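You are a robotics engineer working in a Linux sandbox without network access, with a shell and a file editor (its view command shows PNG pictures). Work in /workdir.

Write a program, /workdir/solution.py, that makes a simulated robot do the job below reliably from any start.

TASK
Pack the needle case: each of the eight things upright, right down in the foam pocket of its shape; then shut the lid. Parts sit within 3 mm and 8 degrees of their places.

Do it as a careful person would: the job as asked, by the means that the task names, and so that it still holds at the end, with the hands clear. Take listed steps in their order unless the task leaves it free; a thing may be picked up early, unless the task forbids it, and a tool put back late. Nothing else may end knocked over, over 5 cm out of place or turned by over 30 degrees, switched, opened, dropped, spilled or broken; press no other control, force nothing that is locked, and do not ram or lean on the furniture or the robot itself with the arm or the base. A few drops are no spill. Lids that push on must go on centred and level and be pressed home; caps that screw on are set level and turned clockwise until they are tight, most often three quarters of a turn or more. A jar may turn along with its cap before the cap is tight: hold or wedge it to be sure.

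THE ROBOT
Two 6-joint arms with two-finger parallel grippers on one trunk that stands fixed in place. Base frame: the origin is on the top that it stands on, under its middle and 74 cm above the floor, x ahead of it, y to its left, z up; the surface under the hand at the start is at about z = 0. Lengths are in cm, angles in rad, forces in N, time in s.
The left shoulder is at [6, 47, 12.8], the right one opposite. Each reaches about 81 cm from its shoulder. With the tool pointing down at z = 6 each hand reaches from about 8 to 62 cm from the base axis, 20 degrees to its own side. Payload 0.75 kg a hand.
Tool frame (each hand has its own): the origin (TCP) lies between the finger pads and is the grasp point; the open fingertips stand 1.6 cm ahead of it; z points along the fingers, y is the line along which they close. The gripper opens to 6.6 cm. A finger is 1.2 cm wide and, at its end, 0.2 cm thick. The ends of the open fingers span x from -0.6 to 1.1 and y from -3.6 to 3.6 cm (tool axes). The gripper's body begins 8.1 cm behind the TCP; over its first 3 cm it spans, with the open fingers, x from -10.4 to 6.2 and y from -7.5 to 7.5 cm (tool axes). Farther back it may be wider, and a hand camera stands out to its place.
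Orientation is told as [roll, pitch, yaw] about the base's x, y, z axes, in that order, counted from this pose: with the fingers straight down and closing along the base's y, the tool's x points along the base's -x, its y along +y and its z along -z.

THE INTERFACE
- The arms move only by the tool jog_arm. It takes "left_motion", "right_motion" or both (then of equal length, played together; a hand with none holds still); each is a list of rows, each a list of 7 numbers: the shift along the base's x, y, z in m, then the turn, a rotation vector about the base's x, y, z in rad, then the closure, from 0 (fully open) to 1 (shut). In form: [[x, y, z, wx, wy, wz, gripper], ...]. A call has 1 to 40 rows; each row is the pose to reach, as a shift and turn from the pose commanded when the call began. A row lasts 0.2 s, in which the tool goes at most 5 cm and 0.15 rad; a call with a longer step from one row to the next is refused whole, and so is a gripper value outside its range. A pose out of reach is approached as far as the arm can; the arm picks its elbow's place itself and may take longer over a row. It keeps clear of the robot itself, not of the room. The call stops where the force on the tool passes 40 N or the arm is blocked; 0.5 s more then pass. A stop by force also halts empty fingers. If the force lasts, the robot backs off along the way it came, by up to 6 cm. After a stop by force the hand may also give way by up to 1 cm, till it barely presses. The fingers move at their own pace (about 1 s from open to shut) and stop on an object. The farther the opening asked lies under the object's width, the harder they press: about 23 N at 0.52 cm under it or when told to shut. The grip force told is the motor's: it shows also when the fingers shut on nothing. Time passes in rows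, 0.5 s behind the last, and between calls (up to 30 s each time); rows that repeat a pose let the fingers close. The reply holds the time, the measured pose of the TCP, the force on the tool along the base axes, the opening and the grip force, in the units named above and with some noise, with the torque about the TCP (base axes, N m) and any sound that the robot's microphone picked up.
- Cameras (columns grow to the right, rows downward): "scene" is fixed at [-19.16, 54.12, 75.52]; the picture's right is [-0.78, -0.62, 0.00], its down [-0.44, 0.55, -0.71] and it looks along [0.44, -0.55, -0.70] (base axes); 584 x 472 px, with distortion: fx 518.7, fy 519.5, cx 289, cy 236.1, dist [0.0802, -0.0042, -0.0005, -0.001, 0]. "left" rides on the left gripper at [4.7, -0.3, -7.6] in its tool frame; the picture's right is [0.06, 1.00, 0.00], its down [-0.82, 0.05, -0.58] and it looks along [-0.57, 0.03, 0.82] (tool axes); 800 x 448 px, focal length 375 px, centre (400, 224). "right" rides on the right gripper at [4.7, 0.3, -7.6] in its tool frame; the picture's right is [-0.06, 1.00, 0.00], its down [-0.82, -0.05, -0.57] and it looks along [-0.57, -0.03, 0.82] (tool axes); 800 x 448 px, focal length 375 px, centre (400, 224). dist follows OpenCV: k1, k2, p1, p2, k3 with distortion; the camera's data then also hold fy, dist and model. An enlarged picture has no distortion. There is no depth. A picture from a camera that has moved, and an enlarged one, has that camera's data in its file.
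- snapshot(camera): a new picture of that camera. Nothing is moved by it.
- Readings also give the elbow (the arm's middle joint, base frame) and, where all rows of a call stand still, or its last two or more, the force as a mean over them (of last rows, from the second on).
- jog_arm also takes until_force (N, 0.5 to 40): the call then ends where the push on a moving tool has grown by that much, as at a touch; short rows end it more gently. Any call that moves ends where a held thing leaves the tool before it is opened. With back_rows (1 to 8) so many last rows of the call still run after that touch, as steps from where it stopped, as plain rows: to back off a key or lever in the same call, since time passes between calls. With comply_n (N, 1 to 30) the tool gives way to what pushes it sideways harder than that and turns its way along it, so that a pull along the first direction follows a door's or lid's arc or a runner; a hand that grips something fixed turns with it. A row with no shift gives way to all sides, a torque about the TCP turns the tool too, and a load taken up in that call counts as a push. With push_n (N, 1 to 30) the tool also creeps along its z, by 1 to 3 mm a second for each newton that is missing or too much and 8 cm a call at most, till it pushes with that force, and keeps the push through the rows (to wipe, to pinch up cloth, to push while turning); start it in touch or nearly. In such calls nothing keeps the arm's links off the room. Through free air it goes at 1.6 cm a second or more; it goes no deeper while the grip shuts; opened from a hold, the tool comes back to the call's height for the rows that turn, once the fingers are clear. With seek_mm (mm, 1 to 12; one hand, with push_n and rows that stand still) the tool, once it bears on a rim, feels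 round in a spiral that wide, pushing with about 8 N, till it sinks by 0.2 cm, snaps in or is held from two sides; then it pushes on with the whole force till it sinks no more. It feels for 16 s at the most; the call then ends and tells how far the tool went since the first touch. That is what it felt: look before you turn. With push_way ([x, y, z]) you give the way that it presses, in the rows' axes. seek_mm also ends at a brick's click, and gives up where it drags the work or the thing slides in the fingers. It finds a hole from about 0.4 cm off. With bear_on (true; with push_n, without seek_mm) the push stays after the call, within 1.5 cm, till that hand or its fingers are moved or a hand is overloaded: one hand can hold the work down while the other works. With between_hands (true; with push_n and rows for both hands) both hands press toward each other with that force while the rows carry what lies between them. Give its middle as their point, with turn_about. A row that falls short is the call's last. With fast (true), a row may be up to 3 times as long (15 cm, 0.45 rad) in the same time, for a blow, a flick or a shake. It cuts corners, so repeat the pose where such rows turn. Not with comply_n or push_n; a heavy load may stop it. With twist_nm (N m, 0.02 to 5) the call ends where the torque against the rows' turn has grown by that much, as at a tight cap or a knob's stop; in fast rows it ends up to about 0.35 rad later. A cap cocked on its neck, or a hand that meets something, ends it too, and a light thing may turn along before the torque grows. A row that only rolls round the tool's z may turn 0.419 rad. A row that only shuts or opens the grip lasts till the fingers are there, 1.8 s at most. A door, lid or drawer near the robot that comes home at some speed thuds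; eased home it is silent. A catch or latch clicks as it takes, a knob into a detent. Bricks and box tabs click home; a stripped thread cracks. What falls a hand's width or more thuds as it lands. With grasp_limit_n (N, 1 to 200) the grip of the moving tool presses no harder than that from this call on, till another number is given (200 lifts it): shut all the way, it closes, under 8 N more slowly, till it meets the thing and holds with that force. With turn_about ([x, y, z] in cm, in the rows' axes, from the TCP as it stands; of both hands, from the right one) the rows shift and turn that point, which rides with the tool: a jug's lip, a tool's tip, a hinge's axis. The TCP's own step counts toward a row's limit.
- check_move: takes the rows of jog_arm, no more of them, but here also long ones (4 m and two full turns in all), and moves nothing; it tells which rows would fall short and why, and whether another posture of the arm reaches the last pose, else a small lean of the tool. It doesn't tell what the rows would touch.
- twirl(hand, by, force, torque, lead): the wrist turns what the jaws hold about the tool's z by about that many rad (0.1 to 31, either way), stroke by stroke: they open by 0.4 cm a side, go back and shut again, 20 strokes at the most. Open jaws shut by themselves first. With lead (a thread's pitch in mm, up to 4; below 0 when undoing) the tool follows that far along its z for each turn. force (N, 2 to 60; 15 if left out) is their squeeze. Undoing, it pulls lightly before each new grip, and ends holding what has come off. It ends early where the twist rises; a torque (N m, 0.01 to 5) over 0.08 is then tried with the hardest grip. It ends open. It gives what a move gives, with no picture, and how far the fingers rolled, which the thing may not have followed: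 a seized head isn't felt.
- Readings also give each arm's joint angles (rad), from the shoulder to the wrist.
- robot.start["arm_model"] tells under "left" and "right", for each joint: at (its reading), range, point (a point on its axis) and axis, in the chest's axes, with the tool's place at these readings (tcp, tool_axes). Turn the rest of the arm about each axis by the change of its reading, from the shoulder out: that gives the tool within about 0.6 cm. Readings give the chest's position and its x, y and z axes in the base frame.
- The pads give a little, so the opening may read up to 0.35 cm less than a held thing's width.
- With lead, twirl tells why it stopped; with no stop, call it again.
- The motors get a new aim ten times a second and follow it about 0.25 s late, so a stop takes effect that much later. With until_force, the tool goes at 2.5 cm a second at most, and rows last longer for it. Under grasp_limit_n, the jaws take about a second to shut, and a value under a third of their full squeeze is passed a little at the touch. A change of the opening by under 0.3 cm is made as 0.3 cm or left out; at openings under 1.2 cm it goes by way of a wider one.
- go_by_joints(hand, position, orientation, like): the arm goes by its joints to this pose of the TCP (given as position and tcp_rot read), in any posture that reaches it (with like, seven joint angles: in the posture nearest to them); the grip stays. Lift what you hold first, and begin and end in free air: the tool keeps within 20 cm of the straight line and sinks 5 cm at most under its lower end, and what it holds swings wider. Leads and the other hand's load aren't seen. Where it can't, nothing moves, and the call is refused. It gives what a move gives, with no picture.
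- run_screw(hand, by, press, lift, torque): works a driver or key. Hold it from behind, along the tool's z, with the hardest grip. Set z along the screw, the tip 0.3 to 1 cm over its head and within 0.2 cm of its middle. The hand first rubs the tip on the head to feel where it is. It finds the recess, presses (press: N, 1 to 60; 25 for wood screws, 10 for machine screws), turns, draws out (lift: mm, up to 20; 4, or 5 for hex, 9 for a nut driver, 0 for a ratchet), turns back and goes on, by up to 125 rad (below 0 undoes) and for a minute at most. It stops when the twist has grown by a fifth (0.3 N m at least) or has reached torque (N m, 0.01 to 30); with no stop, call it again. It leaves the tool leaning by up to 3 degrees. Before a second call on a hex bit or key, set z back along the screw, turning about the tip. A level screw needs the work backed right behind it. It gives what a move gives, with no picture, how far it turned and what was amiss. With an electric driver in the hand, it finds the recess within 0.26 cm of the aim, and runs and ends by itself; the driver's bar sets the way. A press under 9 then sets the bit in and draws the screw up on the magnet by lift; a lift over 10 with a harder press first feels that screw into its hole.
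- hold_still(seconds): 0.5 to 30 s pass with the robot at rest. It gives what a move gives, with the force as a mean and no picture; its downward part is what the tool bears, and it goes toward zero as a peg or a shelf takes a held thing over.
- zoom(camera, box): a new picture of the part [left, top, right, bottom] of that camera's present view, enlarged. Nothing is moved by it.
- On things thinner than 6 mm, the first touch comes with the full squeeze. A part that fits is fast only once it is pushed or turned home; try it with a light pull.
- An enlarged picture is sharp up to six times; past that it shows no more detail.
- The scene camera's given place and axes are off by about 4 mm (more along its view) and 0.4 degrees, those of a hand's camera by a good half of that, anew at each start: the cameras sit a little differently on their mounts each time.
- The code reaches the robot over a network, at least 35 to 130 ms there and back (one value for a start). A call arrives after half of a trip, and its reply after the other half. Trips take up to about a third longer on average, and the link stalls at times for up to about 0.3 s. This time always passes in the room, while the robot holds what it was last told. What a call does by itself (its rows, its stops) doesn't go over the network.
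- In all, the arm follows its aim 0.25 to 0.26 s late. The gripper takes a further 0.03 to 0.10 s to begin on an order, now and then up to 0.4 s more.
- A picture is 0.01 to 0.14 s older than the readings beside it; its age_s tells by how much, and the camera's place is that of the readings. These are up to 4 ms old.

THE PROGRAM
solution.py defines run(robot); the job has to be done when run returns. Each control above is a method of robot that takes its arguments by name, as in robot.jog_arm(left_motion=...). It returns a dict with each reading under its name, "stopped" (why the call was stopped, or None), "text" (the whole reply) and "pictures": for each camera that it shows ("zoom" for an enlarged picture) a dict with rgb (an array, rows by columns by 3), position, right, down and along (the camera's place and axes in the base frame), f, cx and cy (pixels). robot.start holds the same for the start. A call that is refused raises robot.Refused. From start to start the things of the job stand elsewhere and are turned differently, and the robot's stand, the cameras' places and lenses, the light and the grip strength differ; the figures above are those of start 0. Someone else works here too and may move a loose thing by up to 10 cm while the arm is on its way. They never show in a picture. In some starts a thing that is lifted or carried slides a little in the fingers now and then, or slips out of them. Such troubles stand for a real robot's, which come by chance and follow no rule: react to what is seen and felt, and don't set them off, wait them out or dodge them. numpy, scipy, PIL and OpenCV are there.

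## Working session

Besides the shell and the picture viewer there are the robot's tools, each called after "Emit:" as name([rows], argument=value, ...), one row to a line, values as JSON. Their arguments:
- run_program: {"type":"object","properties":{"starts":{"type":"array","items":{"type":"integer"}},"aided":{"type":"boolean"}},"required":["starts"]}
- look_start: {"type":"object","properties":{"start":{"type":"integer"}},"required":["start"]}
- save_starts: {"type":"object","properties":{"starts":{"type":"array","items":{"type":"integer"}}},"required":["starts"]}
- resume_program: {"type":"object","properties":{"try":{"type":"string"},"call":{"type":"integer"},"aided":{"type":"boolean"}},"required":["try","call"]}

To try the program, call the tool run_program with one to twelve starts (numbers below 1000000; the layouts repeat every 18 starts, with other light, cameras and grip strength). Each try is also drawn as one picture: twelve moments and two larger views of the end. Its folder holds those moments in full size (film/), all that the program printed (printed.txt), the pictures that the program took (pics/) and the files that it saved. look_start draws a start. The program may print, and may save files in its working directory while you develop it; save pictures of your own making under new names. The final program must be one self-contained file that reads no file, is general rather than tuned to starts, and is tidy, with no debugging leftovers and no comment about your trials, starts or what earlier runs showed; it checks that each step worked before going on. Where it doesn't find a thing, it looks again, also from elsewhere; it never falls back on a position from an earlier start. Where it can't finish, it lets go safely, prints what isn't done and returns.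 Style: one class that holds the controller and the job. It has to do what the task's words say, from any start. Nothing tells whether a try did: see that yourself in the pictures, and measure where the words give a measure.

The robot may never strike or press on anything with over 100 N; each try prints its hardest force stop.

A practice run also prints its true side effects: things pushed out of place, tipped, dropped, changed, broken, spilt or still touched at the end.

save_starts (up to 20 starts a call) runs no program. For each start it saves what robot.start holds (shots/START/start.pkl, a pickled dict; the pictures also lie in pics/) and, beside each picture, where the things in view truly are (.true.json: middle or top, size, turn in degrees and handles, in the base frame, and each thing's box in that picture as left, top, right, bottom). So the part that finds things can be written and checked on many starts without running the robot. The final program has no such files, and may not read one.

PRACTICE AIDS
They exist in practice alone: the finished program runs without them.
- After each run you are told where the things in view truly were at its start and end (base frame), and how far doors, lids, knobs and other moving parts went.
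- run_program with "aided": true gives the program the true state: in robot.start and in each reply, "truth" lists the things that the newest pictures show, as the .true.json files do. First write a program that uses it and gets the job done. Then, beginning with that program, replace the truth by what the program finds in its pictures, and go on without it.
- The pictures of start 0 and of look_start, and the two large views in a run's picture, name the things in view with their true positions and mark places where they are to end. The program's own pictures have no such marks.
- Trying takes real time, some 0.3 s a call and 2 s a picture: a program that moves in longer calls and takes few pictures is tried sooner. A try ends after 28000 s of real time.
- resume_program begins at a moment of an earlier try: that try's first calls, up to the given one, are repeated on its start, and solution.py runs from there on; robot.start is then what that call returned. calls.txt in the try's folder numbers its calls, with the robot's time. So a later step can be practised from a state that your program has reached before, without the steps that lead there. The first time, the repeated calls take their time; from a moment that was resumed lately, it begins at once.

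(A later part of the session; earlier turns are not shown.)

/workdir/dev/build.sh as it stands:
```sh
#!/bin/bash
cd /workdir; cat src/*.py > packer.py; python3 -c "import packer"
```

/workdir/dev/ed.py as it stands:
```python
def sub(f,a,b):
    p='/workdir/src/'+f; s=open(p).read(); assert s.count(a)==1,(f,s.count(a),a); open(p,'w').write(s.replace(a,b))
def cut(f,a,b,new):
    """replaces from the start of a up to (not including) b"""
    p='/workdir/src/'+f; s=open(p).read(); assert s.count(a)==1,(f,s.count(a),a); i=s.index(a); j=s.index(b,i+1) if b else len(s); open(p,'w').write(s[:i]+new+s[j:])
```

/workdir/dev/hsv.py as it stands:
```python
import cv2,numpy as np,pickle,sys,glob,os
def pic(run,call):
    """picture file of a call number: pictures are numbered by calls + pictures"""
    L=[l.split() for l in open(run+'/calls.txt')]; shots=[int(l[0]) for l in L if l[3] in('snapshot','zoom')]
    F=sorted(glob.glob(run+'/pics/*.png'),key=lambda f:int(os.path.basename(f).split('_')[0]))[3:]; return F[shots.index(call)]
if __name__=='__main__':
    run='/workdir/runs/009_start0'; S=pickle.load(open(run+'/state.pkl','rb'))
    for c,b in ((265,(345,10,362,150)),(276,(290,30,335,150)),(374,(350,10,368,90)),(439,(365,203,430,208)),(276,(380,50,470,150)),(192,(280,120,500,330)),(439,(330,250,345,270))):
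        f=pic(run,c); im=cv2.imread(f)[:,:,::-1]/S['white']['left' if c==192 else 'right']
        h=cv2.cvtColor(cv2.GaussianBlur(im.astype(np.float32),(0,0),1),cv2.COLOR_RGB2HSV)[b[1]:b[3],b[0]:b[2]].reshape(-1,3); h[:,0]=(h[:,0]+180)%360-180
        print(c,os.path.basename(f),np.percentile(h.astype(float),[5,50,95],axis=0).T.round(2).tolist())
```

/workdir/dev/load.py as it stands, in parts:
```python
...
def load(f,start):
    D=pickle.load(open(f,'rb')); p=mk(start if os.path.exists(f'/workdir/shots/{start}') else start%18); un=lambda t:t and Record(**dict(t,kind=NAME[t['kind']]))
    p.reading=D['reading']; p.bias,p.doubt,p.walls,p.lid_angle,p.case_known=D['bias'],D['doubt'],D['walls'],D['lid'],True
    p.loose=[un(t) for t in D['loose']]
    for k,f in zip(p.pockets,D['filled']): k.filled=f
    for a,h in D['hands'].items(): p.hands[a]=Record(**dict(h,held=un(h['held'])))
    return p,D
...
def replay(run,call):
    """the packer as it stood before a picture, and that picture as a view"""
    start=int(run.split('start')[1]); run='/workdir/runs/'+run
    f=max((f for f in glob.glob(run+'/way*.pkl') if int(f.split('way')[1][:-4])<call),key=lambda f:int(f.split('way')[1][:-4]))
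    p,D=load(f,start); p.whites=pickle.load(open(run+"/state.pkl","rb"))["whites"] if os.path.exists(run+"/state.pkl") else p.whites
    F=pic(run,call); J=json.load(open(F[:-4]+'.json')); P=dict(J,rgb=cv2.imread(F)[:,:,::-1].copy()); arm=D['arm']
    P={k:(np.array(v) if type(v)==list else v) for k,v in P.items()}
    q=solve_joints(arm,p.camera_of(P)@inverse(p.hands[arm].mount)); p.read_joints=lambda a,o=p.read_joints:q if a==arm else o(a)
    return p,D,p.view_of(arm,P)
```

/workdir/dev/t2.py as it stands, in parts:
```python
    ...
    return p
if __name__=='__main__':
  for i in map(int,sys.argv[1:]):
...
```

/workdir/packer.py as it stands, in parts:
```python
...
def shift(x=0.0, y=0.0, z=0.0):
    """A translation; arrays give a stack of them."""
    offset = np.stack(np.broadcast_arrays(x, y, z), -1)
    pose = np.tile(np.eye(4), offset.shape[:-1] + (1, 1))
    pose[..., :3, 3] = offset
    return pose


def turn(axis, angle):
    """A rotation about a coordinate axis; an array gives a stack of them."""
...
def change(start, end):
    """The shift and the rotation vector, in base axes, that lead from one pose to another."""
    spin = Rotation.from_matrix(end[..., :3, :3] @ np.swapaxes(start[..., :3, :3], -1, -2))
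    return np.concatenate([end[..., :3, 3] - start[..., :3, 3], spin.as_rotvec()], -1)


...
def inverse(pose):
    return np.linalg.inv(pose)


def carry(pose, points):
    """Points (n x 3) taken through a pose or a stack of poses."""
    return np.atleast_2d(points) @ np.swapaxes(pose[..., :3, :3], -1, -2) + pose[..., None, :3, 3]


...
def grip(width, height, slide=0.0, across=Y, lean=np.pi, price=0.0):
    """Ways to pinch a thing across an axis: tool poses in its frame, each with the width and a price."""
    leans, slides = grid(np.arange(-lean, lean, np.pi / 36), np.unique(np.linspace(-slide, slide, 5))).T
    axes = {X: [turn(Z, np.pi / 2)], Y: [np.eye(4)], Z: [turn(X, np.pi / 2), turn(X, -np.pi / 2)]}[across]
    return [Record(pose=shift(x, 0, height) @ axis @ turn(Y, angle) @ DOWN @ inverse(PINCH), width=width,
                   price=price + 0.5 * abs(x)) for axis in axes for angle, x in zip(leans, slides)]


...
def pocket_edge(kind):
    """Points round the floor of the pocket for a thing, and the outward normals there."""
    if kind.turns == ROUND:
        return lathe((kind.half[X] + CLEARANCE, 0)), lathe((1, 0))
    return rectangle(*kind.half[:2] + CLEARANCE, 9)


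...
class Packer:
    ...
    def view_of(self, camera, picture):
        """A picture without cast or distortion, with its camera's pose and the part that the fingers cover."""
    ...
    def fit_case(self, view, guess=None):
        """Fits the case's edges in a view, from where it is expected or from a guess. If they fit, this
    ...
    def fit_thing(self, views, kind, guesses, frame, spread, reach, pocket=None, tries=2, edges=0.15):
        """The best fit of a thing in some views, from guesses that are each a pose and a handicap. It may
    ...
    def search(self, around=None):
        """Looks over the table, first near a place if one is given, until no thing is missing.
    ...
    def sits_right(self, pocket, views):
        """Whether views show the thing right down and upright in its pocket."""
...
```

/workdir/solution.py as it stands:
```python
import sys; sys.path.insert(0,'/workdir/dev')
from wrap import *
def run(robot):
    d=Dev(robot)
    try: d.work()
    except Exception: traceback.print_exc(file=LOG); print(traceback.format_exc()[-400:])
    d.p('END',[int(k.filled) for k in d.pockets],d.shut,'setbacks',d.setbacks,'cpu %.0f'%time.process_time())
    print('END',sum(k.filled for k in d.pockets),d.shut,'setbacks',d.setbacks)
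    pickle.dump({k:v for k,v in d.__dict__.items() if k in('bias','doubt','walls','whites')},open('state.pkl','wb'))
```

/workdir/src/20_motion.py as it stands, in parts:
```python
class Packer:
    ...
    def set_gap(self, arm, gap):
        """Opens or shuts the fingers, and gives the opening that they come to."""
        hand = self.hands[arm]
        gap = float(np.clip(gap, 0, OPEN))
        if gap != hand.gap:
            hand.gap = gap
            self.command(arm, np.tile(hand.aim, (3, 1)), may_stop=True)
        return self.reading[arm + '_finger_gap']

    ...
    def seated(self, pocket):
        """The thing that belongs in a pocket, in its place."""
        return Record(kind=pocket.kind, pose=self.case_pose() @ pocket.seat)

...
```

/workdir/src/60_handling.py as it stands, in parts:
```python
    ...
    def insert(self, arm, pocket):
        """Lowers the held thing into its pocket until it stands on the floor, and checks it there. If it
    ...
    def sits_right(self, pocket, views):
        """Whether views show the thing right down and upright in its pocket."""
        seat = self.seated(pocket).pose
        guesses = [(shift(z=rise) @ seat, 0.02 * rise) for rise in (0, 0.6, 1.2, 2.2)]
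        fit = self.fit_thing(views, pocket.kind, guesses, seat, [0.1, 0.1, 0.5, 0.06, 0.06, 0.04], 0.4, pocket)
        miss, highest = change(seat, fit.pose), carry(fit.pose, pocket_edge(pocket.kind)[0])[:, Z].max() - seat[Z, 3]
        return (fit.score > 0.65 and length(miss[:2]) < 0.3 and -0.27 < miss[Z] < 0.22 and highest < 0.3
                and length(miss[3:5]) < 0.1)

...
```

```bash
cd /workdir && cat > dev/t_check.py <<'EOF'
from load import *
import re,packer
def cases(names):
    for f in sorted(glob.glob('/workdir/runs/03[679]*/log.txt')+glob.glob('/workdir/runs/04*/log.txt')):
        run=f.split('/')[-2]; last=None
        for l in open(f):
            m=re.search(r'\[(\d+)\] CHECK (\w+) (\w+) ([\d.]+) \[([^\]]*)\] true \[([^\]]*)\] (\d+)',l)
            if m and m[2] in names: yield run,int(m[1]),m[2],m[3],np.array(m[5].split(),float),np.array(m[6].split(),float),int(m[7])
def build(run,n,name):
    p,D,v=replay(run,n-1); arm=D['arm']; k=[k for k in p.pockets if k.kind.name.endswith(name)][0]; k.filled=True
    h=p.hands[arm]
    p.reading=dict(p.reading); p.reading[arm+'_finger_gap']=h.held.grip.width+.8 if h.held else 6.6; h.held=None
    p.loose=[t for t in p.loose if t.kind is not k.kind]
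    def view(c):
        F=pic('/workdir/runs/'+run,c); J=json.load(open(F[:-4]+'.json')); P={a:(np.array(b) if type(b)==list else b) for a,b in J.items()}; P['rgb']=cv2.imread(F)[:,:,::-1].copy(); return p.view_of(arm,P)
    p.fit_case(view(n-1)); return p,k,view(n)
if __name__=='__main__':
    for j,(run,n,name,ok,fit,tr,tilt) in enumerate(cases(sys.argv[1].split(','))):
        if j%2!=int(sys.argv[2]): continue
        p,k,v=build(run,n,name); o=p.fit_thing; F=[]
        p.fit_thing=lambda *a,**kw:(F.append(o(*a,**kw)),F[-1])[1]
        r=p.sits_right(k,[v]); seat=p.seated(k).pose; f=F[-1]
        hi=carry(f.pose,pocket_edge(k.kind)[0])[:,Z].max()-seat[Z,3]
        print(run,n,name,ok,r,'BAD' if tilt>2 else 'good','%.2f %.2f hi %.2f'%(f.score,f.share,hi),(change(seat,f.pose)[:5]*[1,1,1,57,57]).round(2),tr[2],tilt,flush=True)
EOF
cd dev && (python3 t_check.py brush 0 > /tmp/c0.txt 2>&1 & python3 t_check.py brush 1 > /tmp/c1.txt 2>&1; wait; cat /tmp/c0.txt /tmp/c1.txt | grep -E "BAD|False|Err|line"; cat /tmp/c0.txt /tmp/c1.txt | wc -l)
```

```text
037_start2013 325 brush False False BAD 0.91 0.75 hi 0.78 [ 0.01 -0.01  0.56 -1.32 -2.98] 0.3 5
040_start2011 110 brush True False BAD 0.84 0.70 hi 0.28 [ 0.01  0.01  0.26 -0.24 -0.34] 0.8 11
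040_start2011 351 brush False False BAD 0.88 0.34 hi 1.07 [ 0.05 -0.01  0.98  1.66 -0.41] 0.8 11
037_start2011 83 brush True False BAD 0.91 0.96 hi 0.47 [ 0.07  0.04  0.2   0.13 -3.55] 0.3 5
037_start2013 304 brush True False BAD 0.83 0.93 hi 0.48 [ 0.1   0.06  0.25  0.39 -3.1 ] 0.3 5
037_start2013 333 brush True False BAD 0.95 0.87 hi 0.81 [ 0.02  0.07  0.49 -0.26 -4.23] 0.3 5
040_start2011 344 brush False False BAD 0.93 0.88 hi 1.75 [ 0.04  0.24  1.06  1.   -8.94] 0.8 11
71
```

```bash
cd /workdir && cat > /tmp/sum.py <<'EOF'
import sys,numpy as np
L=[l for f in ('/tmp/c0.txt','/tmp/c1.txt') for l in open(f)]
for n in sorted({l.split()[2] for l in L}):
    G=[l for l in L if 'good' in l and l.split()[2]==n]
    print(n,len(G),'hi',np.percentile([float(l.split()[9]) for l in G],[0,50,90,97,100]).round(2),'share',np.percentile([float(l.split()[7]) for l in G],[0,3,10,50]).round(2))
print(''.join(l for l in L if 'BAD' in l or l.split()[4]!='True'))
EOF
python3 /tmp/sum.py | head -3
python3 - <<'EOF'
import sys; sys.path.insert(0,'dev')
from ed import *
sub('60_handling.py',"""        \"\"\"Whether views show the thing right down and upright in its pocket.\"\"\"
        seat = self.seated(pocket).pose
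        guesses = [(shift(z=rise) @ seat, 0.02 * rise) for rise in (0, 0.6, 1.2, 2.2)]
        fit = self.fit_thing(views, pocket.kind, guesses, seat, [0.1, 0.1, 0.5, 0.06, 0.06, 0.04], 0.4, pocket)
        miss, highest = change(seat, fit.pose), carry(fit.pose, pocket_edge(pocket.kind)[0])[:, Z].max() - seat[Z, 3]
""","""        \"\"\"Whether views show the thing right down and upright in its pocket. It could also stand too high, or
        a long one could have caught on the edge with one end.\"\"\"
        kind, seat = pocket.kind, self.seated(pocket).pose
        guesses = [(shift(z=rise) @ seat, 0.02 * rise) for rise in (0, 0.6, 1.2, 2.2)]
        for tilt in (-0.19, -0.09, 0.09, 0.19) if kind.turns == 2 else ():
            end = shift(x=np.sign(tilt) * kind.half[X], z=0.8)
            guesses.append((seat @ end @ turn(Y, tilt) @ inverse(end), 0.02))
        fit = self.fit_thing(views, kind, guesses, seat, [0.1, 0.1, 0.5, 0.06, 0.06, 0.04], 0.4, pocket,
                             tries=len(guesses) - 2)
        miss, highest = change(seat, fit.pose), carry(fit.pose, pocket_edge(kind)[0])[:, Z].max() - seat[Z, 3]
""")
EOF
bash dev/build.sh; cd dev && (python3 t_check.py brush,drive 0 > /tmp/c0.txt 2>&1 & python3 t_check.py brush,drive 1 > /tmp/c1.txt 2>&1; wait; python3 /tmp/sum.py)
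```

```text
brush 64 hi [-0.08  0.07  0.15  0.18  0.23] share [0.78 0.86 0.88 0.96]
037_start2013 325 brush False False BAD 0.91 0.75 hi 0.78 [ 0.01 -0.01  0.56 -1.32 -2.98] 0.3 5
040_start2011 110 brush True False BAD 0.84 0.70 hi 0.28 [ 0.01  0.01  0.26 -0.24 -0.34] 0.8 11
brush 64 hi [-0.04  0.06  0.15  0.18  0.23] share [0.78 0.86 0.88 0.97]
drive 67 hi [-0.16 -0.01  0.09  0.17  0.21] share [0.7  0.79 0.82 0.93]
037_start2011 83 brush True False BAD 0.91 0.96 hi 0.47 [ 0.07  0.04  0.2   0.13 -3.55] 0.3 5
037_start2013 325 brush False False BAD 0.91 0.75 hi 0.78 [ 0.01 -0.01  0.56 -1.32 -2.98] 0.3 5
040_start2011 351 brush False False BAD 0.92 0.92 hi 1.46 [ 0.32  0.05  0.78  1.31 -8.77] 0.8 11
036_start2002 362 drive True False good 0.94 0.93 hi 0.21 [-0.1   0.2  -0.11  5.82  1.38] 0.0 0
037_start2013 304 brush True False BAD 0.83 0.93 hi 0.48 [ 0.1   0.06  0.25  0.39 -3.1 ] 0.3 5
037_start2013 333 brush True False BAD 0.96 0.94 hi 0.76 [ 0.16  0.07  0.38  0.43 -4.86] 0.3 5
040_start2011 110 brush True False BAD 0.82 0.94 hi 1.19 [ 0.23  0.08  0.57  1.2  -8.02] 0.8 11
040_start2011 344 brush False False BAD 0.94 0.73 hi 1.65 [ 0.03  0.2   1.02  0.56 -8.23] 0.8 11
```

```bash
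cd /workdir && cat src/10_pictures.py; awk 'length>120' src/*.py
```

```text
# ---------------------------------------------------------------------------------------------- pictures

def project(view, points):
    """The pixels of points that are given in the camera's frame."""
    return view.centre + view.focal * points[..., :2] / np.maximum(points[..., Z:], 0.05)


def pixels_of(view, points):
    """The pixels of points that are given in the base frame."""
    return project(view, carry(inverse(view.pose), points))


def rays(view, pixels):
    """The directions of pixels in the base frame, scaled to a depth of one."""
    slopes = (np.atleast_2d(pixels) - view.centre) / view.focal
    return np.c_[slopes, np.ones(len(slopes))] @ view.pose[:3, :3].T


def sample(image, pixels):
    pixels = np.clip(pixels, -9, 9999).astype(np.float32)
    return cv2.remap(image, pixels[..., 0], pixels[..., 1], cv2.INTER_LINEAR)


def paint(image, pixels, value):
    """Fills the convex hull of the pixels."""
    hull = cv2.convexHull(np.round(np.clip(pixels, -9999, 9999) * 16).astype(np.int32))
    cv2.fillConvexPoly(image, hull, value, shift=4)


def has_colour(image, low, high, least):
    """Where the hue lies between two bounds and the saturation is high enough."""
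    hue, saturation, value = np.moveaxis(cv2.cvtColor(image, cv2.COLOR_RGB2HSV), -1, 0)
    return ((hue - low) % 360 < high - low) & (saturation > least) & (saturation * value > 9)


def colour_mask(view, colour):
    """One where the view has this colour, else zero. Where the colour's main channel is overexposed,
    that channel may be brighter than it shows."""
    if colour not in view.masks:
        low, high, least = COLOURS[colour]
        main = round((low + high) / 240) % 3
        match = has_colour(view.smooth, low, high, least)
        glaring = view.glare[..., main]
        for gain in (1.2, 1.45) if glaring.any() else ():
            restored = view.smooth[None, glaring]
            restored[..., main] *= gain
            match[glaring] |= has_colour(restored, low, high, least)[0]
        view.masks[colour] = match.astype(np.float32)
    return view.masks[colour]


def profiles(image, pixels, normals, radius):
    """The image along lines across edge points, in steps of half a pixel, and the offsets of the steps."""
    offsets = np.arange(-radius - 1.5, radius + 1.6, 0.5)
    lines = pixels[:, None] + offsets[:, None] * normals[:, None]
    aside = normals[:, None, ::-1] * [1.5, -1.5]
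    return (sample(image, lines - aside) + sample(image, lines) + sample(image, lines + aside)) / 3, offsets


def peaks(strength, preference, offsets):
    """Where each row of strengths has its most preferred peak, and how strong that is."""
    before, here, after = strength[:, :-2], strength[:, 1:-1], strength[:, 2:]
    score = np.where((here >= before) & (here >= after), (strength * preference)[:, 1:-1], 0)
    best = np.arange(len(score)), score.argmax(1)
    fine = 0.25 * (before[best] - after[best]) / np.minimum(before[best] - 2 * here[best] + after[best], -1e-6)
    return offsets[1:-1][best[1]] + np.clip(fine, -0.25, 0.25), score[best]


def converge(views, place, doubt, stages, noise=1.2):
    """Fits a model to edges in some views.

    `place` turns steps of the unknowns, whose covariance is `doubt`, into poses of the model in the base
    frame as the views see it. Each stage is a radius in pixels and a function that, given a view, a pose
    and that radius, returns model points, the pixels where they were found, the normals of the edges
    there, and how many points it looked for. `noise` is the error of a point in pixels.
    Gives the step, its covariance, how many points fit and how many were looked for.
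    """
    size = len(doubt)
    step, left = np.zeros(size), doubt
    for radius, match in stages:
        matches = [match(view, place(step), radius) for view in views]
        for _ in range(3):
            poses = place(step + 1e-5 * np.eye(size + 1, size, -1))
            errors = np.hstack([((pixels_of(view, carry(poses, points)) - pixels) * normals).sum(-1)
                                for view, (points, pixels, normals, _) in zip(views, matches)])
            slopes = (errors[1:] - errors[0]) / 1e-5
            pulls = slopes / (1 + (errors[0] / max(0.7, radius / 4)) ** 2) / max(noise, radius / 3) ** 2
            left = doubt @ inverse(np.eye(size) + pulls @ slopes.T @ doubt)
            step = left @ pulls @ (slopes.T @ step - errors[0])
    return step, (left + left.T) / 2, np.sum(np.abs(errors[0]) < 0.45 * radius), sum(match[3] for match in matches)


def pins(points, pixels):
    """A match that ties model points to pixels."""
    return np.repeat(points, 2, 0), np.repeat(pixels, 2, 0), np.tile(np.eye(2), (len(points), 1)), 0


def case_edges(eye, pockets):
    """The edges of the case's rim and of these pockets that show from an eye, in the case's frame.

    Gives points, normals that point to the brighter or yellower side, and whether yellow marks the edge.
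    """
    outer, outward = rectangle(CASE_X, CASE_Y, 25)
    parts = [(outer + [0, 0, RIM_Z], -outward, outward[:, Y] < 0.5, False),
             (outer - RIM_WIDTH * outward + [0, 0, RIM_Z], outward, np.ones(len(outer), bool), False)]
    for pocket in pockets:
        floor, normals = pocket_edge(pocket.kind)
        depth, local = FOAM_Z - pocket.seat[Z, 3], carry(inverse(pocket.seat), eye)
        lip = floor + [0, 0, depth - CHAMFER]
        bevel_shows = ((local - lip) * ([0, 0, 1] - normals)).sum(1) > 0
        lip[~bevel_shows] += CHAMFER * (normals[~bevel_shows] + [0, 0, 1])
        behind = pocket_margin(pocket.kind, lip - (local - lip) * lip[:, Z:] / (local - lip)[:, Z:])
        above = pocket_margin(pocket.kind, floor + (local - floor) * depth / local[:, Z:])
        lip, floor, normals = carry(pocket.seat, lip), carry(pocket.seat, floor), normals @ pocket.seat[:3, :3].T
        parts += [(lip, -normals, behind > 0.15, True), (lip, normals, behind < -0.15, False),
                  (floor + [0, 0, 0.04], -normals, above > 0.2, True)]
    return (np.vstack([points[shows] for points, _, shows, _ in parts]),
            np.vstack([normals[shows] for _, normals, shows, _ in parts]),
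            np.concatenate([np.full(shows.sum(), yellow) for _, _, shows, yellow in parts]))
```

```bash
cd /workdir && bash dev/build.sh && cp packer.py solution.py && cp packer.py dev/cand1.py && python3 -c "import solution" && md5sum solution.py
```

```text
c17294cb557922363c62b979dedc445d  solution.py
```

Emit:
run_program(starts=[3000,3001,3002,3003,3004,3005,3006,3007,3008,3009,3010,3011])

```text
start 3000: the program ran to its end; ended at 810 s after 350 calls; force stops 0; side effects: none; picture: runs/041_start3000/film.png
truly, at the start (base frame, cm): needle case middle [24.3, 0.2, 2.3], turned 1.0 degrees; record weight middle [20.6, -29.6, 2.0], turned -54.0 degrees; record centre middle [44.3, 3.9, 1.3], turned 145.0 degrees; record centre middle [34.0, -26.6, 1.3], turned -153.0 degrees; stylus cleaner bottle middle [52.5, 10.3, 2.8], turned -71.0 degrees; record brush middle [15.4, -16.3, 1.7], turned 166.0 degrees; stylus box middle [17.7, 23.2, 1.7], turned -151.0 degrees; stylus box middle [34.9, -32.9, 1.7], turned 108.0 degrees; music drive middle [28.0, 26.5, 2.2], turned 172.0 degrees; needle case lid middle [24.0, 15.4, 11.6], turned to 110.0 degrees (shut 0.0, open 110.0)
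truly, at the end (base frame, cm): needle case middle [24.3, 0.2, 2.3], turned 1.0 degrees; record centre middle [22.2, 5.0, 4.5], turned -157.0 degrees; record centre middle [28.5, 5.3, 4.5], turned 145.0 degrees; stylus cleaner bottle middle [34.1, 5.7, 4.0], turned -24.0 degrees; record brush middle [17.0, -2.1, 4.3], turned -179.0 degrees; stylus box middle [24.8, -1.9, 4.3], turned 1.0 degrees; stylus box middle [29.8, -1.6, 4.3], turned -179.0 degrees; music drive middle [34.6, -1.3, 4.0], turned -179.0 degrees; needle case lid middle [24.3, 1.5, 7.3], turned to -0.0 degrees (shut 0.0, open 110.0)
truly, parts that move: needle case lid turns from 0 (shut) to 110 (open) degrees: 110 at the start, -0 to 110 on the way, -0 at the end
Setback: the record centre is not where it was.
The case is packed and shut.

start 3001: the program ran to its end; ended at 773 s after 360 calls; force stops 0; side effects: none; picture: runs/041_start3001/film.png
truly, at the start (base frame, cm): needle case middle [26.2, -3.0, 2.3], turned -166.0 degrees; record weight middle [16.1, -23.1, 2.0], turned -68.0 degrees; record centre middle [28.5, 17.2, 1.3], turned -33.0 degrees; record centre middle [19.2, -46.0, 1.3], turned -173.0 degrees; stylus cleaner bottle middle [44.5, 29.9, 2.8], turned -99.0 degrees; stylus box middle [26.5, 29.3, 1.7], turned 125.0 degrees; stylus box middle [45.7, -9.1, 1.7], turned -73.0 degrees; music drive middle [15.8, 14.1, 2.2], turned -141.0 degrees; needle case lid middle [29.9, -17.7, 11.6], turned to 110.0 degrees (shut 0.0, open 110.0)
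truly, at the end (base frame, cm): needle case middle [26.2, -3.0, 2.3], turned -166.0 degrees; record weight middle [36.2, -5.5, 4.8], turned -102.0 degrees; record centre middle [29.4, -7.4, 4.5], turned -64.0 degrees; record centre middle [23.3, -8.8, 4.5], turned -39.0 degrees; stylus cleaner bottle middle [18.0, -10.5, 4.0], turned -130.0 degrees; record brush middle [32.9, 1.1, 4.3], turned 14.0 degrees; stylus box middle [25.3, -1.2, 4.3], turned 104.0 degrees; stylus box middle [20.6, -2.3, 4.3], turned -76.0 degrees; music drive middle [15.8, -3.9, 4.0], turned -165.0 degrees; needle case lid middle [26.5, -4.2, 7.3], turned to -0.0 degrees (shut 0.0, open 110.0)
truly, parts that move: needle case lid turns from 0 (shut) to 110 (open) degrees: 110 at the start, -0 to 110 on the way, -0 at the end
The case is packed and shut.

start 3002: the program ran to its end; ended at 1267 s after 554 calls; force stops 0; side effects: none; picture: runs/041_start3002/film.png
truly, at the start (base frame, cm): needle case middle [49.9, -2.8, 2.3], turned 5.0 degrees; record weight middle [62.9, -27.4, 2.0], turned -80.0 degrees; record centre middle [49.0, 29.1, 1.3], turned 38.0 degrees; record centre middle [28.6, -31.6, 1.3], turned 20.0 degrees; stylus cleaner bottle middle [31.9, 21.0, 2.8], turned -40.0 degrees; record brush middle [35.2, -28.0, 1.7], turned -77.0 degrees; stylus box middle [46.3, 16.1, 1.7], turned -173.0 degrees; stylus box middle [28.4, -11.9, 1.7], turned -10.0 degrees; music drive middle [23.6, 25.4, 2.2], turned -175.0 degrees; needle case lid middle [48.5, 12.3, 11.6], turned to 110.0 degrees (shut 0.0, open 110.0)
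truly, at the end (base frame, cm): needle case middle [49.9, -2.8, 2.3], turned 5.0 degrees; record weight middle [40.6, 1.3, 4.8], turned -78.0 degrees; record centre middle [47.5, 1.9, 4.5], turned 23.0 degrees; record centre middle [53.7, 2.6, 4.5], turned 110.0 degrees; stylus cleaner bottle middle [59.3, 3.3, 4.0], turned 152.0 degrees; record brush middle [42.7, -5.8, 4.3], turned -175.0 degrees; stylus box middle [50.6, -4.9, 4.3], turned -85.0 degrees; stylus box middle [55.6, -4.3, 4.3], turned 5.0 degrees; music drive middle [60.3, -3.6, 4.0], turned 5.0 degrees
truly, parts that move: needle case lid turns from 0 (shut) to 110 (open) degrees: 110 at the start, -0 to 110 on the way, -0 at the end
Setback: the right arm did not finish its move (stopped in row 11 (right hand): the held thing left the tool).
Setback: the right arm did not finish its move (stopped in row 7 (right hand): the held thing left the tool).
Setback: the stylus box is not where it was.
Setback: the record brush is not where it was.
The case is packed and shut.

start 3003: the program ran to its end; ended at 987 s after 441 calls; force stops 0; side effects: none; picture: runs/041_start3003/film.png
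truly, at the start (base frame, cm): needle case middle [36.9, -6.8, 2.3], turned 16.0 degrees; record weight middle [40.2, -37.6, 2.0], turned 64.0 degrees; record centre middle [36.3, 23.8, 1.3], turned -7.0 degrees; record centre middle [7.6, -28.6, 1.3], turned 36.0 degrees; stylus cleaner bottle middle [46.2, 32.2, 2.8], turned -146.0 degrees; record brush middle [45.9, -25.5, 1.7], turned 65.0 degrees; stylus box middle [27.8, 15.5, 1.7], turned 168.0 degrees; stylus box middle [22.1, -34.2, 1.7], turned -130.0 degrees; music drive middle [14.8, 16.2, 2.2], turned 107.0 degrees; needle case lid middle [32.8, 7.8, 11.6], turned to 110.0 degrees (shut 0.0, open 110.0)
truly, at the end (base frame, cm): needle case middle [36.9, -6.8, 2.3], turned 16.0 degrees; record centre middle [39.6, -0.9, 4.5], turned 139.0 degrees; stylus cleaner bottle middle [45.0, 0.9, 4.0], turned 125.0 degrees; record brush middle [30.5, -10.9, 4.3], turned 15.0 degrees; stylus box middle [37.9, -8.8, 4.3], turned -164.0 degrees; stylus box middle [42.7, -7.4, 4.3], turned -164.0 degrees; music drive middle [47.3, -5.6, 4.0], turned 16.0 degrees; needle case lid middle [36.6, -5.6, 7.3], turned to -0.0 degrees (shut 0.0, open 110.0)
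truly, parts that move: needle case lid turns from 0 (shut) to 110 (open) degrees: 110 at the start, -0 to 110 on the way, -0 at the end
Setback: the record brush does not sit right in its pocket.
The case is packed and shut.

start 3004: the program ran to its end; ended at 813 s after 381 calls; force stops 0; side effects: none; picture: runs/041_start3004/film.png
truly, at the start (base frame, cm): needle case middle [39.1, 5.0, 2.3], turned -167.0 degrees; record weight middle [50.6, -20.3, 2.0], turned 140.0 degrees; record centre middle [36.4, 23.8, 1.3], turned -70.0 degrees; record centre middle [13.5, -22.3, 1.3], turned -77.0 degrees; stylus cleaner bottle middle [21.4, 24.1, 2.8], turned 48.0 degrees; record brush middle [19.7, -11.1, 1.7], turned -108.0 degrees; stylus box middle [20.8, 33.7, 1.7], turned 143.0 degrees; stylus box middle [27.7, -17.8, 1.7], turned -123.0 degrees; music drive middle [21.1, 16.0, 2.2], turned 0.0 degrees; needle case lid middle [42.4, -9.8, 11.6], turned to 110.0 degrees (shut 0.0, open 110.0)
truly, at the end (base frame, cm): needle case middle [39.1, 5.0, 2.3], turned -167.0 degrees; record weight middle [48.9, 2.2, 4.8], turned 65.0 degrees; record centre middle [42.1, 0.6, 4.5], turned -12.0 degrees; record centre middle [36.0, -0.8, 4.5], turned -98.0 degrees; stylus cleaner bottle middle [30.6, -2.3, 4.0], turned 10.0 degrees; record brush middle [45.9, 8.8, 4.3], turned 13.0 degrees; stylus box middle [38.3, 6.9, 4.3], turned 102.0 degrees; stylus box middle [33.4, 6.0, 4.3], turned 103.0 degrees; music drive middle [28.7, 4.5, 4.0], turned 13.0 degrees; needle case lid middle [39.3, 3.8, 7.3], turned to -0.0 degrees (shut 0.0, open 110.0)
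truly, parts that move: needle case lid turns from 0 (shut) to 110 (open) degrees: 110 at the start, -0 to 110 on the way, -0 at the end
Setback: the left arm did not finish its move (stopped in row 7 (left hand): the held thing left the tool).
The case is packed and shut.

start 3005: the program ran to its end; ended at 829 s after 369 calls; force stops 0; side effects: none; picture: runs/041_start3005/film.png
truly, at the start (base frame, cm): needle case middle [47.1, -2.3, 2.3], turned -25.0 degrees; record weight middle [22.6, -29.4, 2.0], turned 121.0 degrees; record centre middle [37.3, 35.3, 1.3], turned -146.0 degrees; record centre middle [25.7, -47.3, 1.3], turned 50.0 degrees; stylus cleaner bottle middle [19.6, 4.3, 2.8], turned 27.0 degrees; record brush middle [49.8, -40.2, 1.7], turned 63.0 degrees; stylus box middle [30.8, 20.3, 1.7], turned 130.0 degrees; stylus box middle [36.2, -28.8, 1.7], turned 163.0 degrees; music drive middle [18.5, -10.1, 2.2], turned 69.0 degrees; needle case lid middle [53.5, 11.5, 11.6], turned to 110.0 degrees (shut 0.0, open 110.0)
truly, at the end (base frame, cm): needle case middle [47.1, -2.3, 2.3], turned -25.0 degrees; record centre middle [53.0, 0.3, 4.5], turned -67.0 degrees; stylus cleaner bottle middle [58.2, -1.6, 4.0], turned -75.0 degrees; record brush middle [39.5, -1.4, 4.3], turned -24.0 degrees; stylus box middle [46.6, -4.3, 4.3], turned 66.0 degrees; stylus box middle [51.2, -6.4, 4.3], turned 155.0 degrees; music drive middle [55.9, -8.2, 4.0], turned 156.0 degrees
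truly, parts that move: needle case lid turns from 0 (shut) to 110 (open) degrees: 110 at the start, -0 to 110 on the way, -0 at the end
Setback: the record centre is not where it was.
The case is packed and shut.

start 3006: the program ran to its end; ended at 756 s after 347 calls; force stops 0; side effects: none; picture: runs/041_start3006/film.png
truly, at the start (base frame, cm): needle case middle [28.6, 2.3, 2.3], turned 8.0 degrees; record weight middle [27.2, -27.0, 2.0], turned -143.0 degrees; record centre middle [13.9, 31.0, 1.3], turned 77.0 degrees; record centre middle [52.8, -32.4, 1.3], turned 29.0 degrees; stylus cleaner bottle middle [10.1, 17.2, 2.8], turned -143.0 degrees; record brush middle [12.3, -16.1, 1.7], turned -110.0 degrees; stylus box middle [20.6, 26.5, 1.7], turned 18.0 degrees; stylus box middle [27.5, -46.2, 1.7], turned -157.0 degrees; music drive middle [9.6, 3.6, 2.2], turned 170.0 degrees; needle case lid middle [26.5, 17.3, 11.6], turned to 110.0 degrees (shut 0.0, open 110.0)
truly, at the end (base frame, cm): needle case middle [28.6, 2.3, 2.3], turned 8.0 degrees; record centre middle [26.0, 6.8, 4.5], turned 80.0 degrees; record centre middle [32.1, 7.7, 4.5], turned 42.0 degrees; stylus cleaner bottle middle [37.6, 8.8, 4.0], turned -120.0 degrees; record brush middle [21.6, -1.1, 4.3], turned -172.0 degrees; stylus box middle [29.3, 0.3, 4.3], turned 98.0 degrees; stylus box middle [34.3, 1.1, 4.3], turned -172.0 degrees; music drive middle [39.1, 1.9, 4.0], turned -172.0 degrees; needle case lid middle [28.4, 3.5, 7.3], turned to -0.0 degrees (shut 0.0, open 110.0)
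truly, parts that move: needle case lid turns from 0 (shut) to 110 (open) degrees: 110 at the start, -0 to 110 on the way, -0 at the end
The case is packed and shut.

start 3007: the program ran to its end; ended at 890 s after 395 calls; force stops 0; side effects: none; picture: runs/041_start3007/film.png
truly, at the start (base frame, cm): needle case middle [33.1, -2.3, 2.3], turned -89.0 degrees; record weight middle [27.2, -22.3, 2.0], turned 57.0 degrees; record centre middle [35.5, 35.5, 1.3], turned 64.0 degrees; record centre middle [28.5, -38.1, 1.3], turned 25.0 degrees; stylus cleaner bottle middle [18.7, 14.4, 2.8], turned 114.0 degrees; record brush middle [47.6, -24.0, 1.7], turned 16.0 degrees; stylus box middle [58.0, 18.2, 1.7], turned 25.0 degrees; stylus box middle [45.8, -38.9, 1.7], turned -32.0 degrees; music drive middle [50.6, 7.9, 2.2], turned -178.0 degrees; needle case lid middle [48.3, -1.9, 11.6], turned to 110.0 degrees (shut 0.0, open 110.0)
truly, at the end (base frame, cm): needle case middle [33.1, -2.3, 2.3], turned -89.0 degrees; record centre middle [38.1, -6.3, 4.5], turned -14.0 degrees; stylus cleaner bottle middle [38.6, -11.9, 4.0], turned 98.0 degrees; stylus box middle [31.1, -7.7, 4.3], turned 2.0 degrees; stylus box middle [31.1, -2.8, 4.3], turned 1.0 degrees; music drive middle [31.7, -12.5, 4.0], turned 91.0 degrees; needle case lid middle [34.4, -2.2, 7.3], turned to -0.0 degrees (shut 0.0, open 110.0)
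truly, parts that move: needle case lid turns from 0 (shut) to 110 (open) degrees: 110 at the start, -0 to 110 on the way, -0 at the end
The case is packed and shut.

start 3008: the program ran to its end; ended at 780 s after 328 calls; force stops 0; side effects: none; picture: runs/041_start3008/film.png
truly, at the start (base frame, cm): needle case middle [32.9, -1.3, 2.3], turned 132.0 degrees; record weight middle [19.8, -25.1, 2.0], turned 69.0 degrees; record centre middle [30.7, 38.4, 1.3], turned 28.0 degrees; record centre middle [2.1, -21.3, 1.3], turned 156.0 degrees; stylus cleaner bottle middle [29.7, 19.3, 2.8], turned 121.0 degrees; record brush middle [44.2, -35.2, 1.7], turned -60.0 degrees; stylus box middle [51.0, 19.1, 1.7], turned -87.0 degrees; stylus box middle [34.4, -32.4, 1.7], turned -166.0 degrees; music drive middle [12.9, 18.2, 2.2], turned 36.0 degrees; needle case lid middle [21.7, -11.5, 11.6], turned to 110.0 degrees (shut 0.0, open 110.0)
truly, at the end (base frame, cm): needle case middle [32.9, -1.3, 2.3], turned 132.0 degrees; record weight middle [35.3, -11.2, 4.8], turned -63.0 degrees; record centre middle [26.5, -1.6, 4.5], turned 45.0 degrees; record centre middle [30.7, -6.1, 4.5], turned 161.0 degrees; stylus cleaner bottle middle [22.5, 2.4, 4.0], turned 139.0 degrees; record brush middle [39.6, -5.4, 4.3], turned -48.0 degrees; stylus box middle [30.9, 4.0, 4.3], turned -138.0 degrees; stylus box middle [34.2, 0.4, 4.3], turned -138.0 degrees; music drive middle [27.5, 7.5, 4.0], turned -48.0 degrees; needle case lid middle [32.0, -2.2, 7.3], turned to -0.0 degrees (shut 0.0, open 110.0)
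truly, parts that move: needle case lid turns from 0 (shut) to 110 (open) degrees: 110 at the start, -0 to 110 on the way, -0 at the end
The case is packed and shut.

start 3009: the program ran to its end; ended at 950 s after 377 calls; force stops 0; side effects: none; picture: runs/041_start3009/film.png
truly, at the start (base frame, cm): needle case middle [36.2, 4.5, 2.3], turned 119.0 degrees; record weight middle [38.3, -27.3, 2.0], turned 141.0 degrees; record centre middle [11.5, 1.2, 1.3], turned 60.0 degrees; record centre middle [17.1, -14.9, 1.3], turned 142.0 degrees; stylus cleaner bottle middle [26.5, 37.1, 2.8], turned -115.0 degrees; record brush middle [28.6, -24.4, 1.7], turned 53.0 degrees; stylus box middle [47.8, 28.6, 1.7], turned 67.0 degrees; stylus box middle [47.3, -16.9, 1.7], turned 85.0 degrees; music drive middle [12.9, 10.1, 2.2], turned -142.0 degrees; needle case lid middle [22.9, -2.8, 11.6], turned to 110.0 degrees (shut 0.0, open 110.0)
truly, at the end (base frame, cm): needle case middle [36.2, 4.5, 2.3], turned 119.0 degrees; record weight middle [36.2, -5.7, 4.8], turned 140.0 degrees; record centre middle [29.9, 5.7, 4.5], turned -106.0 degrees; record centre middle [32.8, 0.4, 4.5], turned -36.0 degrees; stylus cleaner bottle middle [26.9, 10.5, 4.0], turned -117.0 degrees; record brush middle [41.8, -0.9, 4.3], turned 118.0 degrees; stylus box middle [37.9, 5.8, 4.3], turned 29.0 degrees; stylus box middle [35.4, 10.3, 4.3], turned 119.0 degrees; music drive middle [32.7, 14.4, 4.0], turned 119.0 degrees; needle case lid middle [35.0, 3.9, 7.3], turned to -0.0 degrees (shut 0.0, open 110.0)
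truly, parts that move: needle case lid turns from 0 (shut) to 110 (open) degrees: 110 at the start, -0 to 110 on the way, -0 at the end
Setback: the record brush is not where it was.
The case is packed and shut.

start 3010: the program ran to its end; ended at 717 s after 335 calls; force stops 1, the hardest at 40 N; side effects: none; picture: runs/041_start3010/film.png
truly, at the start (base frame, cm): needle case middle [22.9, -1.2, 2.3], turned -158.0 degrees; record weight middle [40.1, -42.3, 2.0], turned -163.0 degrees; record centre middle [38.9, 20.9, 1.3], turned -167.0 degrees; record centre middle [28.0, -45.1, 1.3], turned -135.0 degrees; stylus cleaner bottle middle [23.8, 37.8, 2.8], turned -161.0 degrees; record brush middle [49.3, -9.8, 1.7], turned 84.0 degrees; stylus box middle [44.7, 32.5, 1.7], turned -119.0 degrees; stylus box middle [44.8, -26.4, 1.7], turned -36.0 degrees; music drive middle [50.7, 23.2, 2.2], turned 139.0 degrees; needle case lid middle [28.7, -15.3, 11.6], turned to 110.0 degrees (shut 0.0, open 110.0)
truly, at the end (base frame, cm): needle case middle [22.9, -1.3, 2.3], turned -158.0 degrees; record centre middle [20.9, -7.3, 4.5], turned -157.0 degrees; stylus cleaner bottle middle [15.9, -9.9, 4.0], turned 148.0 degrees; stylus box middle [21.8, 0.4, 4.3], turned -157.0 degrees; stylus box middle [17.2, -1.3, 4.3], turned -68.0 degrees; music drive middle [12.8, -3.6, 4.0], turned 22.0 degrees; needle case lid middle [23.4, -2.4, 7.3], turned to -0.0 degrees (shut 0.0, open 110.0)
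truly, parts that move: needle case lid turns from 0 (shut) to 110 (open) degrees: 110 at the start, -0 to 110 on the way, -0 at the end
The case is packed and shut.

start 3011: the program ran to its end; ended at 1072 s after 537 calls; force stops 0; side effects: none; picture: runs/041_start3011/film.png
truly, at the start (base frame, cm): needle case middle [43.3, -4.7, 2.3], turned 61.0 degrees; record weight middle [22.6, -20.7, 2.0], turned -135.0 degrees; record centre middle [16.5, 34.0, 1.3], turned -8.0 degrees; record centre middle [38.3, -30.6, 1.3], turned 48.0 degrees; stylus cleaner bottle middle [31.4, 25.4, 2.8], turned -19.0 degrees; record brush middle [26.3, -32.9, 1.7], turned 175.0 degrees; stylus box middle [41.4, 37.0, 1.7], turned 89.0 degrees; stylus box middle [49.9, -31.5, 1.7], turned -56.0 degrees; music drive middle [23.9, 42.9, 2.2], turned 77.0 degrees; needle case lid middle [30.0, 2.6, 11.6], turned to 110.0 degrees (shut 0.0, open 110.0)
truly, at the end (base frame, cm): needle case middle [43.3, -4.6, 2.3], turned 62.0 degrees; record centre middle [38.1, -4.0, 4.5], turned 13.0 degrees; record centre middle [41.0, 1.5, 4.5], turned 83.0 degrees; stylus cleaner bottle middle [43.4, 6.5, 4.0], turned -20.0 degrees; stylus box middle [47.8, -0.8, 4.3], turned -28.0 degrees; music drive middle [49.8, 3.6, 4.0], turned 62.0 degrees; needle case lid middle [42.2, -4.0, 7.3], turned to -0.0 degrees (shut 0.0, open 110.0)
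truly, parts that move: needle case lid turns from 0 (shut) to 110 (open) degrees: 110 at the start, -0 to 110 on the way, -0 at the end
Setback: the record brush does not sit right in its pocket.
Setback: the record brush does not sit right in its pocket.
The case is packed and shut.
```

```bash
cd /workdir && cat > dev/finals.py <<'EOF'
import sys,glob,os,cv2,numpy as np
rows=[]
for d in sys.argv[2:]:
    F=sorted(glob.glob(f'/workdir/runs/{d}/pics/*zoom*.png'),key=lambda f:int(os.path.basename(f).split('_')[0]))[-8:]
    ims=[]
    for f in F:
        im=cv2.imread(f); im=np.clip(im*1.25,0,255).astype(np.uint8); s=min(236/im.shape[1],150/im.shape[0]); im=cv2.resize(im,None,fx=s,fy=s,interpolation=cv2.INTER_AREA)
        c=np.zeros((152,238,3),np.uint8); c[:im.shape[0],:im.shape[1]]=im; ims.append(c)
    r=np.hstack(ims); cv2.putText(r,d.split('start')[1],(2,145),0,.5,(0,255,255),1); rows.append(r)
cv2.imwrite(sys.argv[1],np.vstack(rows),[cv2.IMWRITE_JPEG_QUALITY,88])
EOF
ls runs/041_start3011/pics | tail -8; ls runs/041_start3011; python3 dev/finals.py v/a.jpg 041_start3000 041_start3003 041_start3005 041_start3006 041_start3007 041_start3010 041_start3011; tail -22 runs/041_start3010/calls.txt
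```

```text
560_zoom.json
560_zoom.png
562_right.json
562_right.png
563_zoom.json
563_zoom.png
573_scene.json
573_scene.png
calls.txt
film
film.png
pics
printed.txt
solution.py
314 656.2 s snapshot
315 656.4 s zoom
316 658.9 s jog_arm
317 663.4 s jog_arm
318 665.8 s jog_arm
319 667.9 s jog_arm
320 673.5 s jog_arm
321 676.3 s jog_arm
322 684.9 s jog_arm
323 685.1 s snapshot
324 687.3 s jog_arm
325 692.4 s jog_arm
326 696.0 s jog_arm
327 697.2 s jog_arm
328 698.7 s jog_arm
329 700.1 s jog_arm
330 701.6 s jog_arm
331 704.8 s jog_arm
332 706.6 s jog_arm
333 710.0 s jog_arm
334 715.4 s jog_arm
335 717.0 s jog_arm
```

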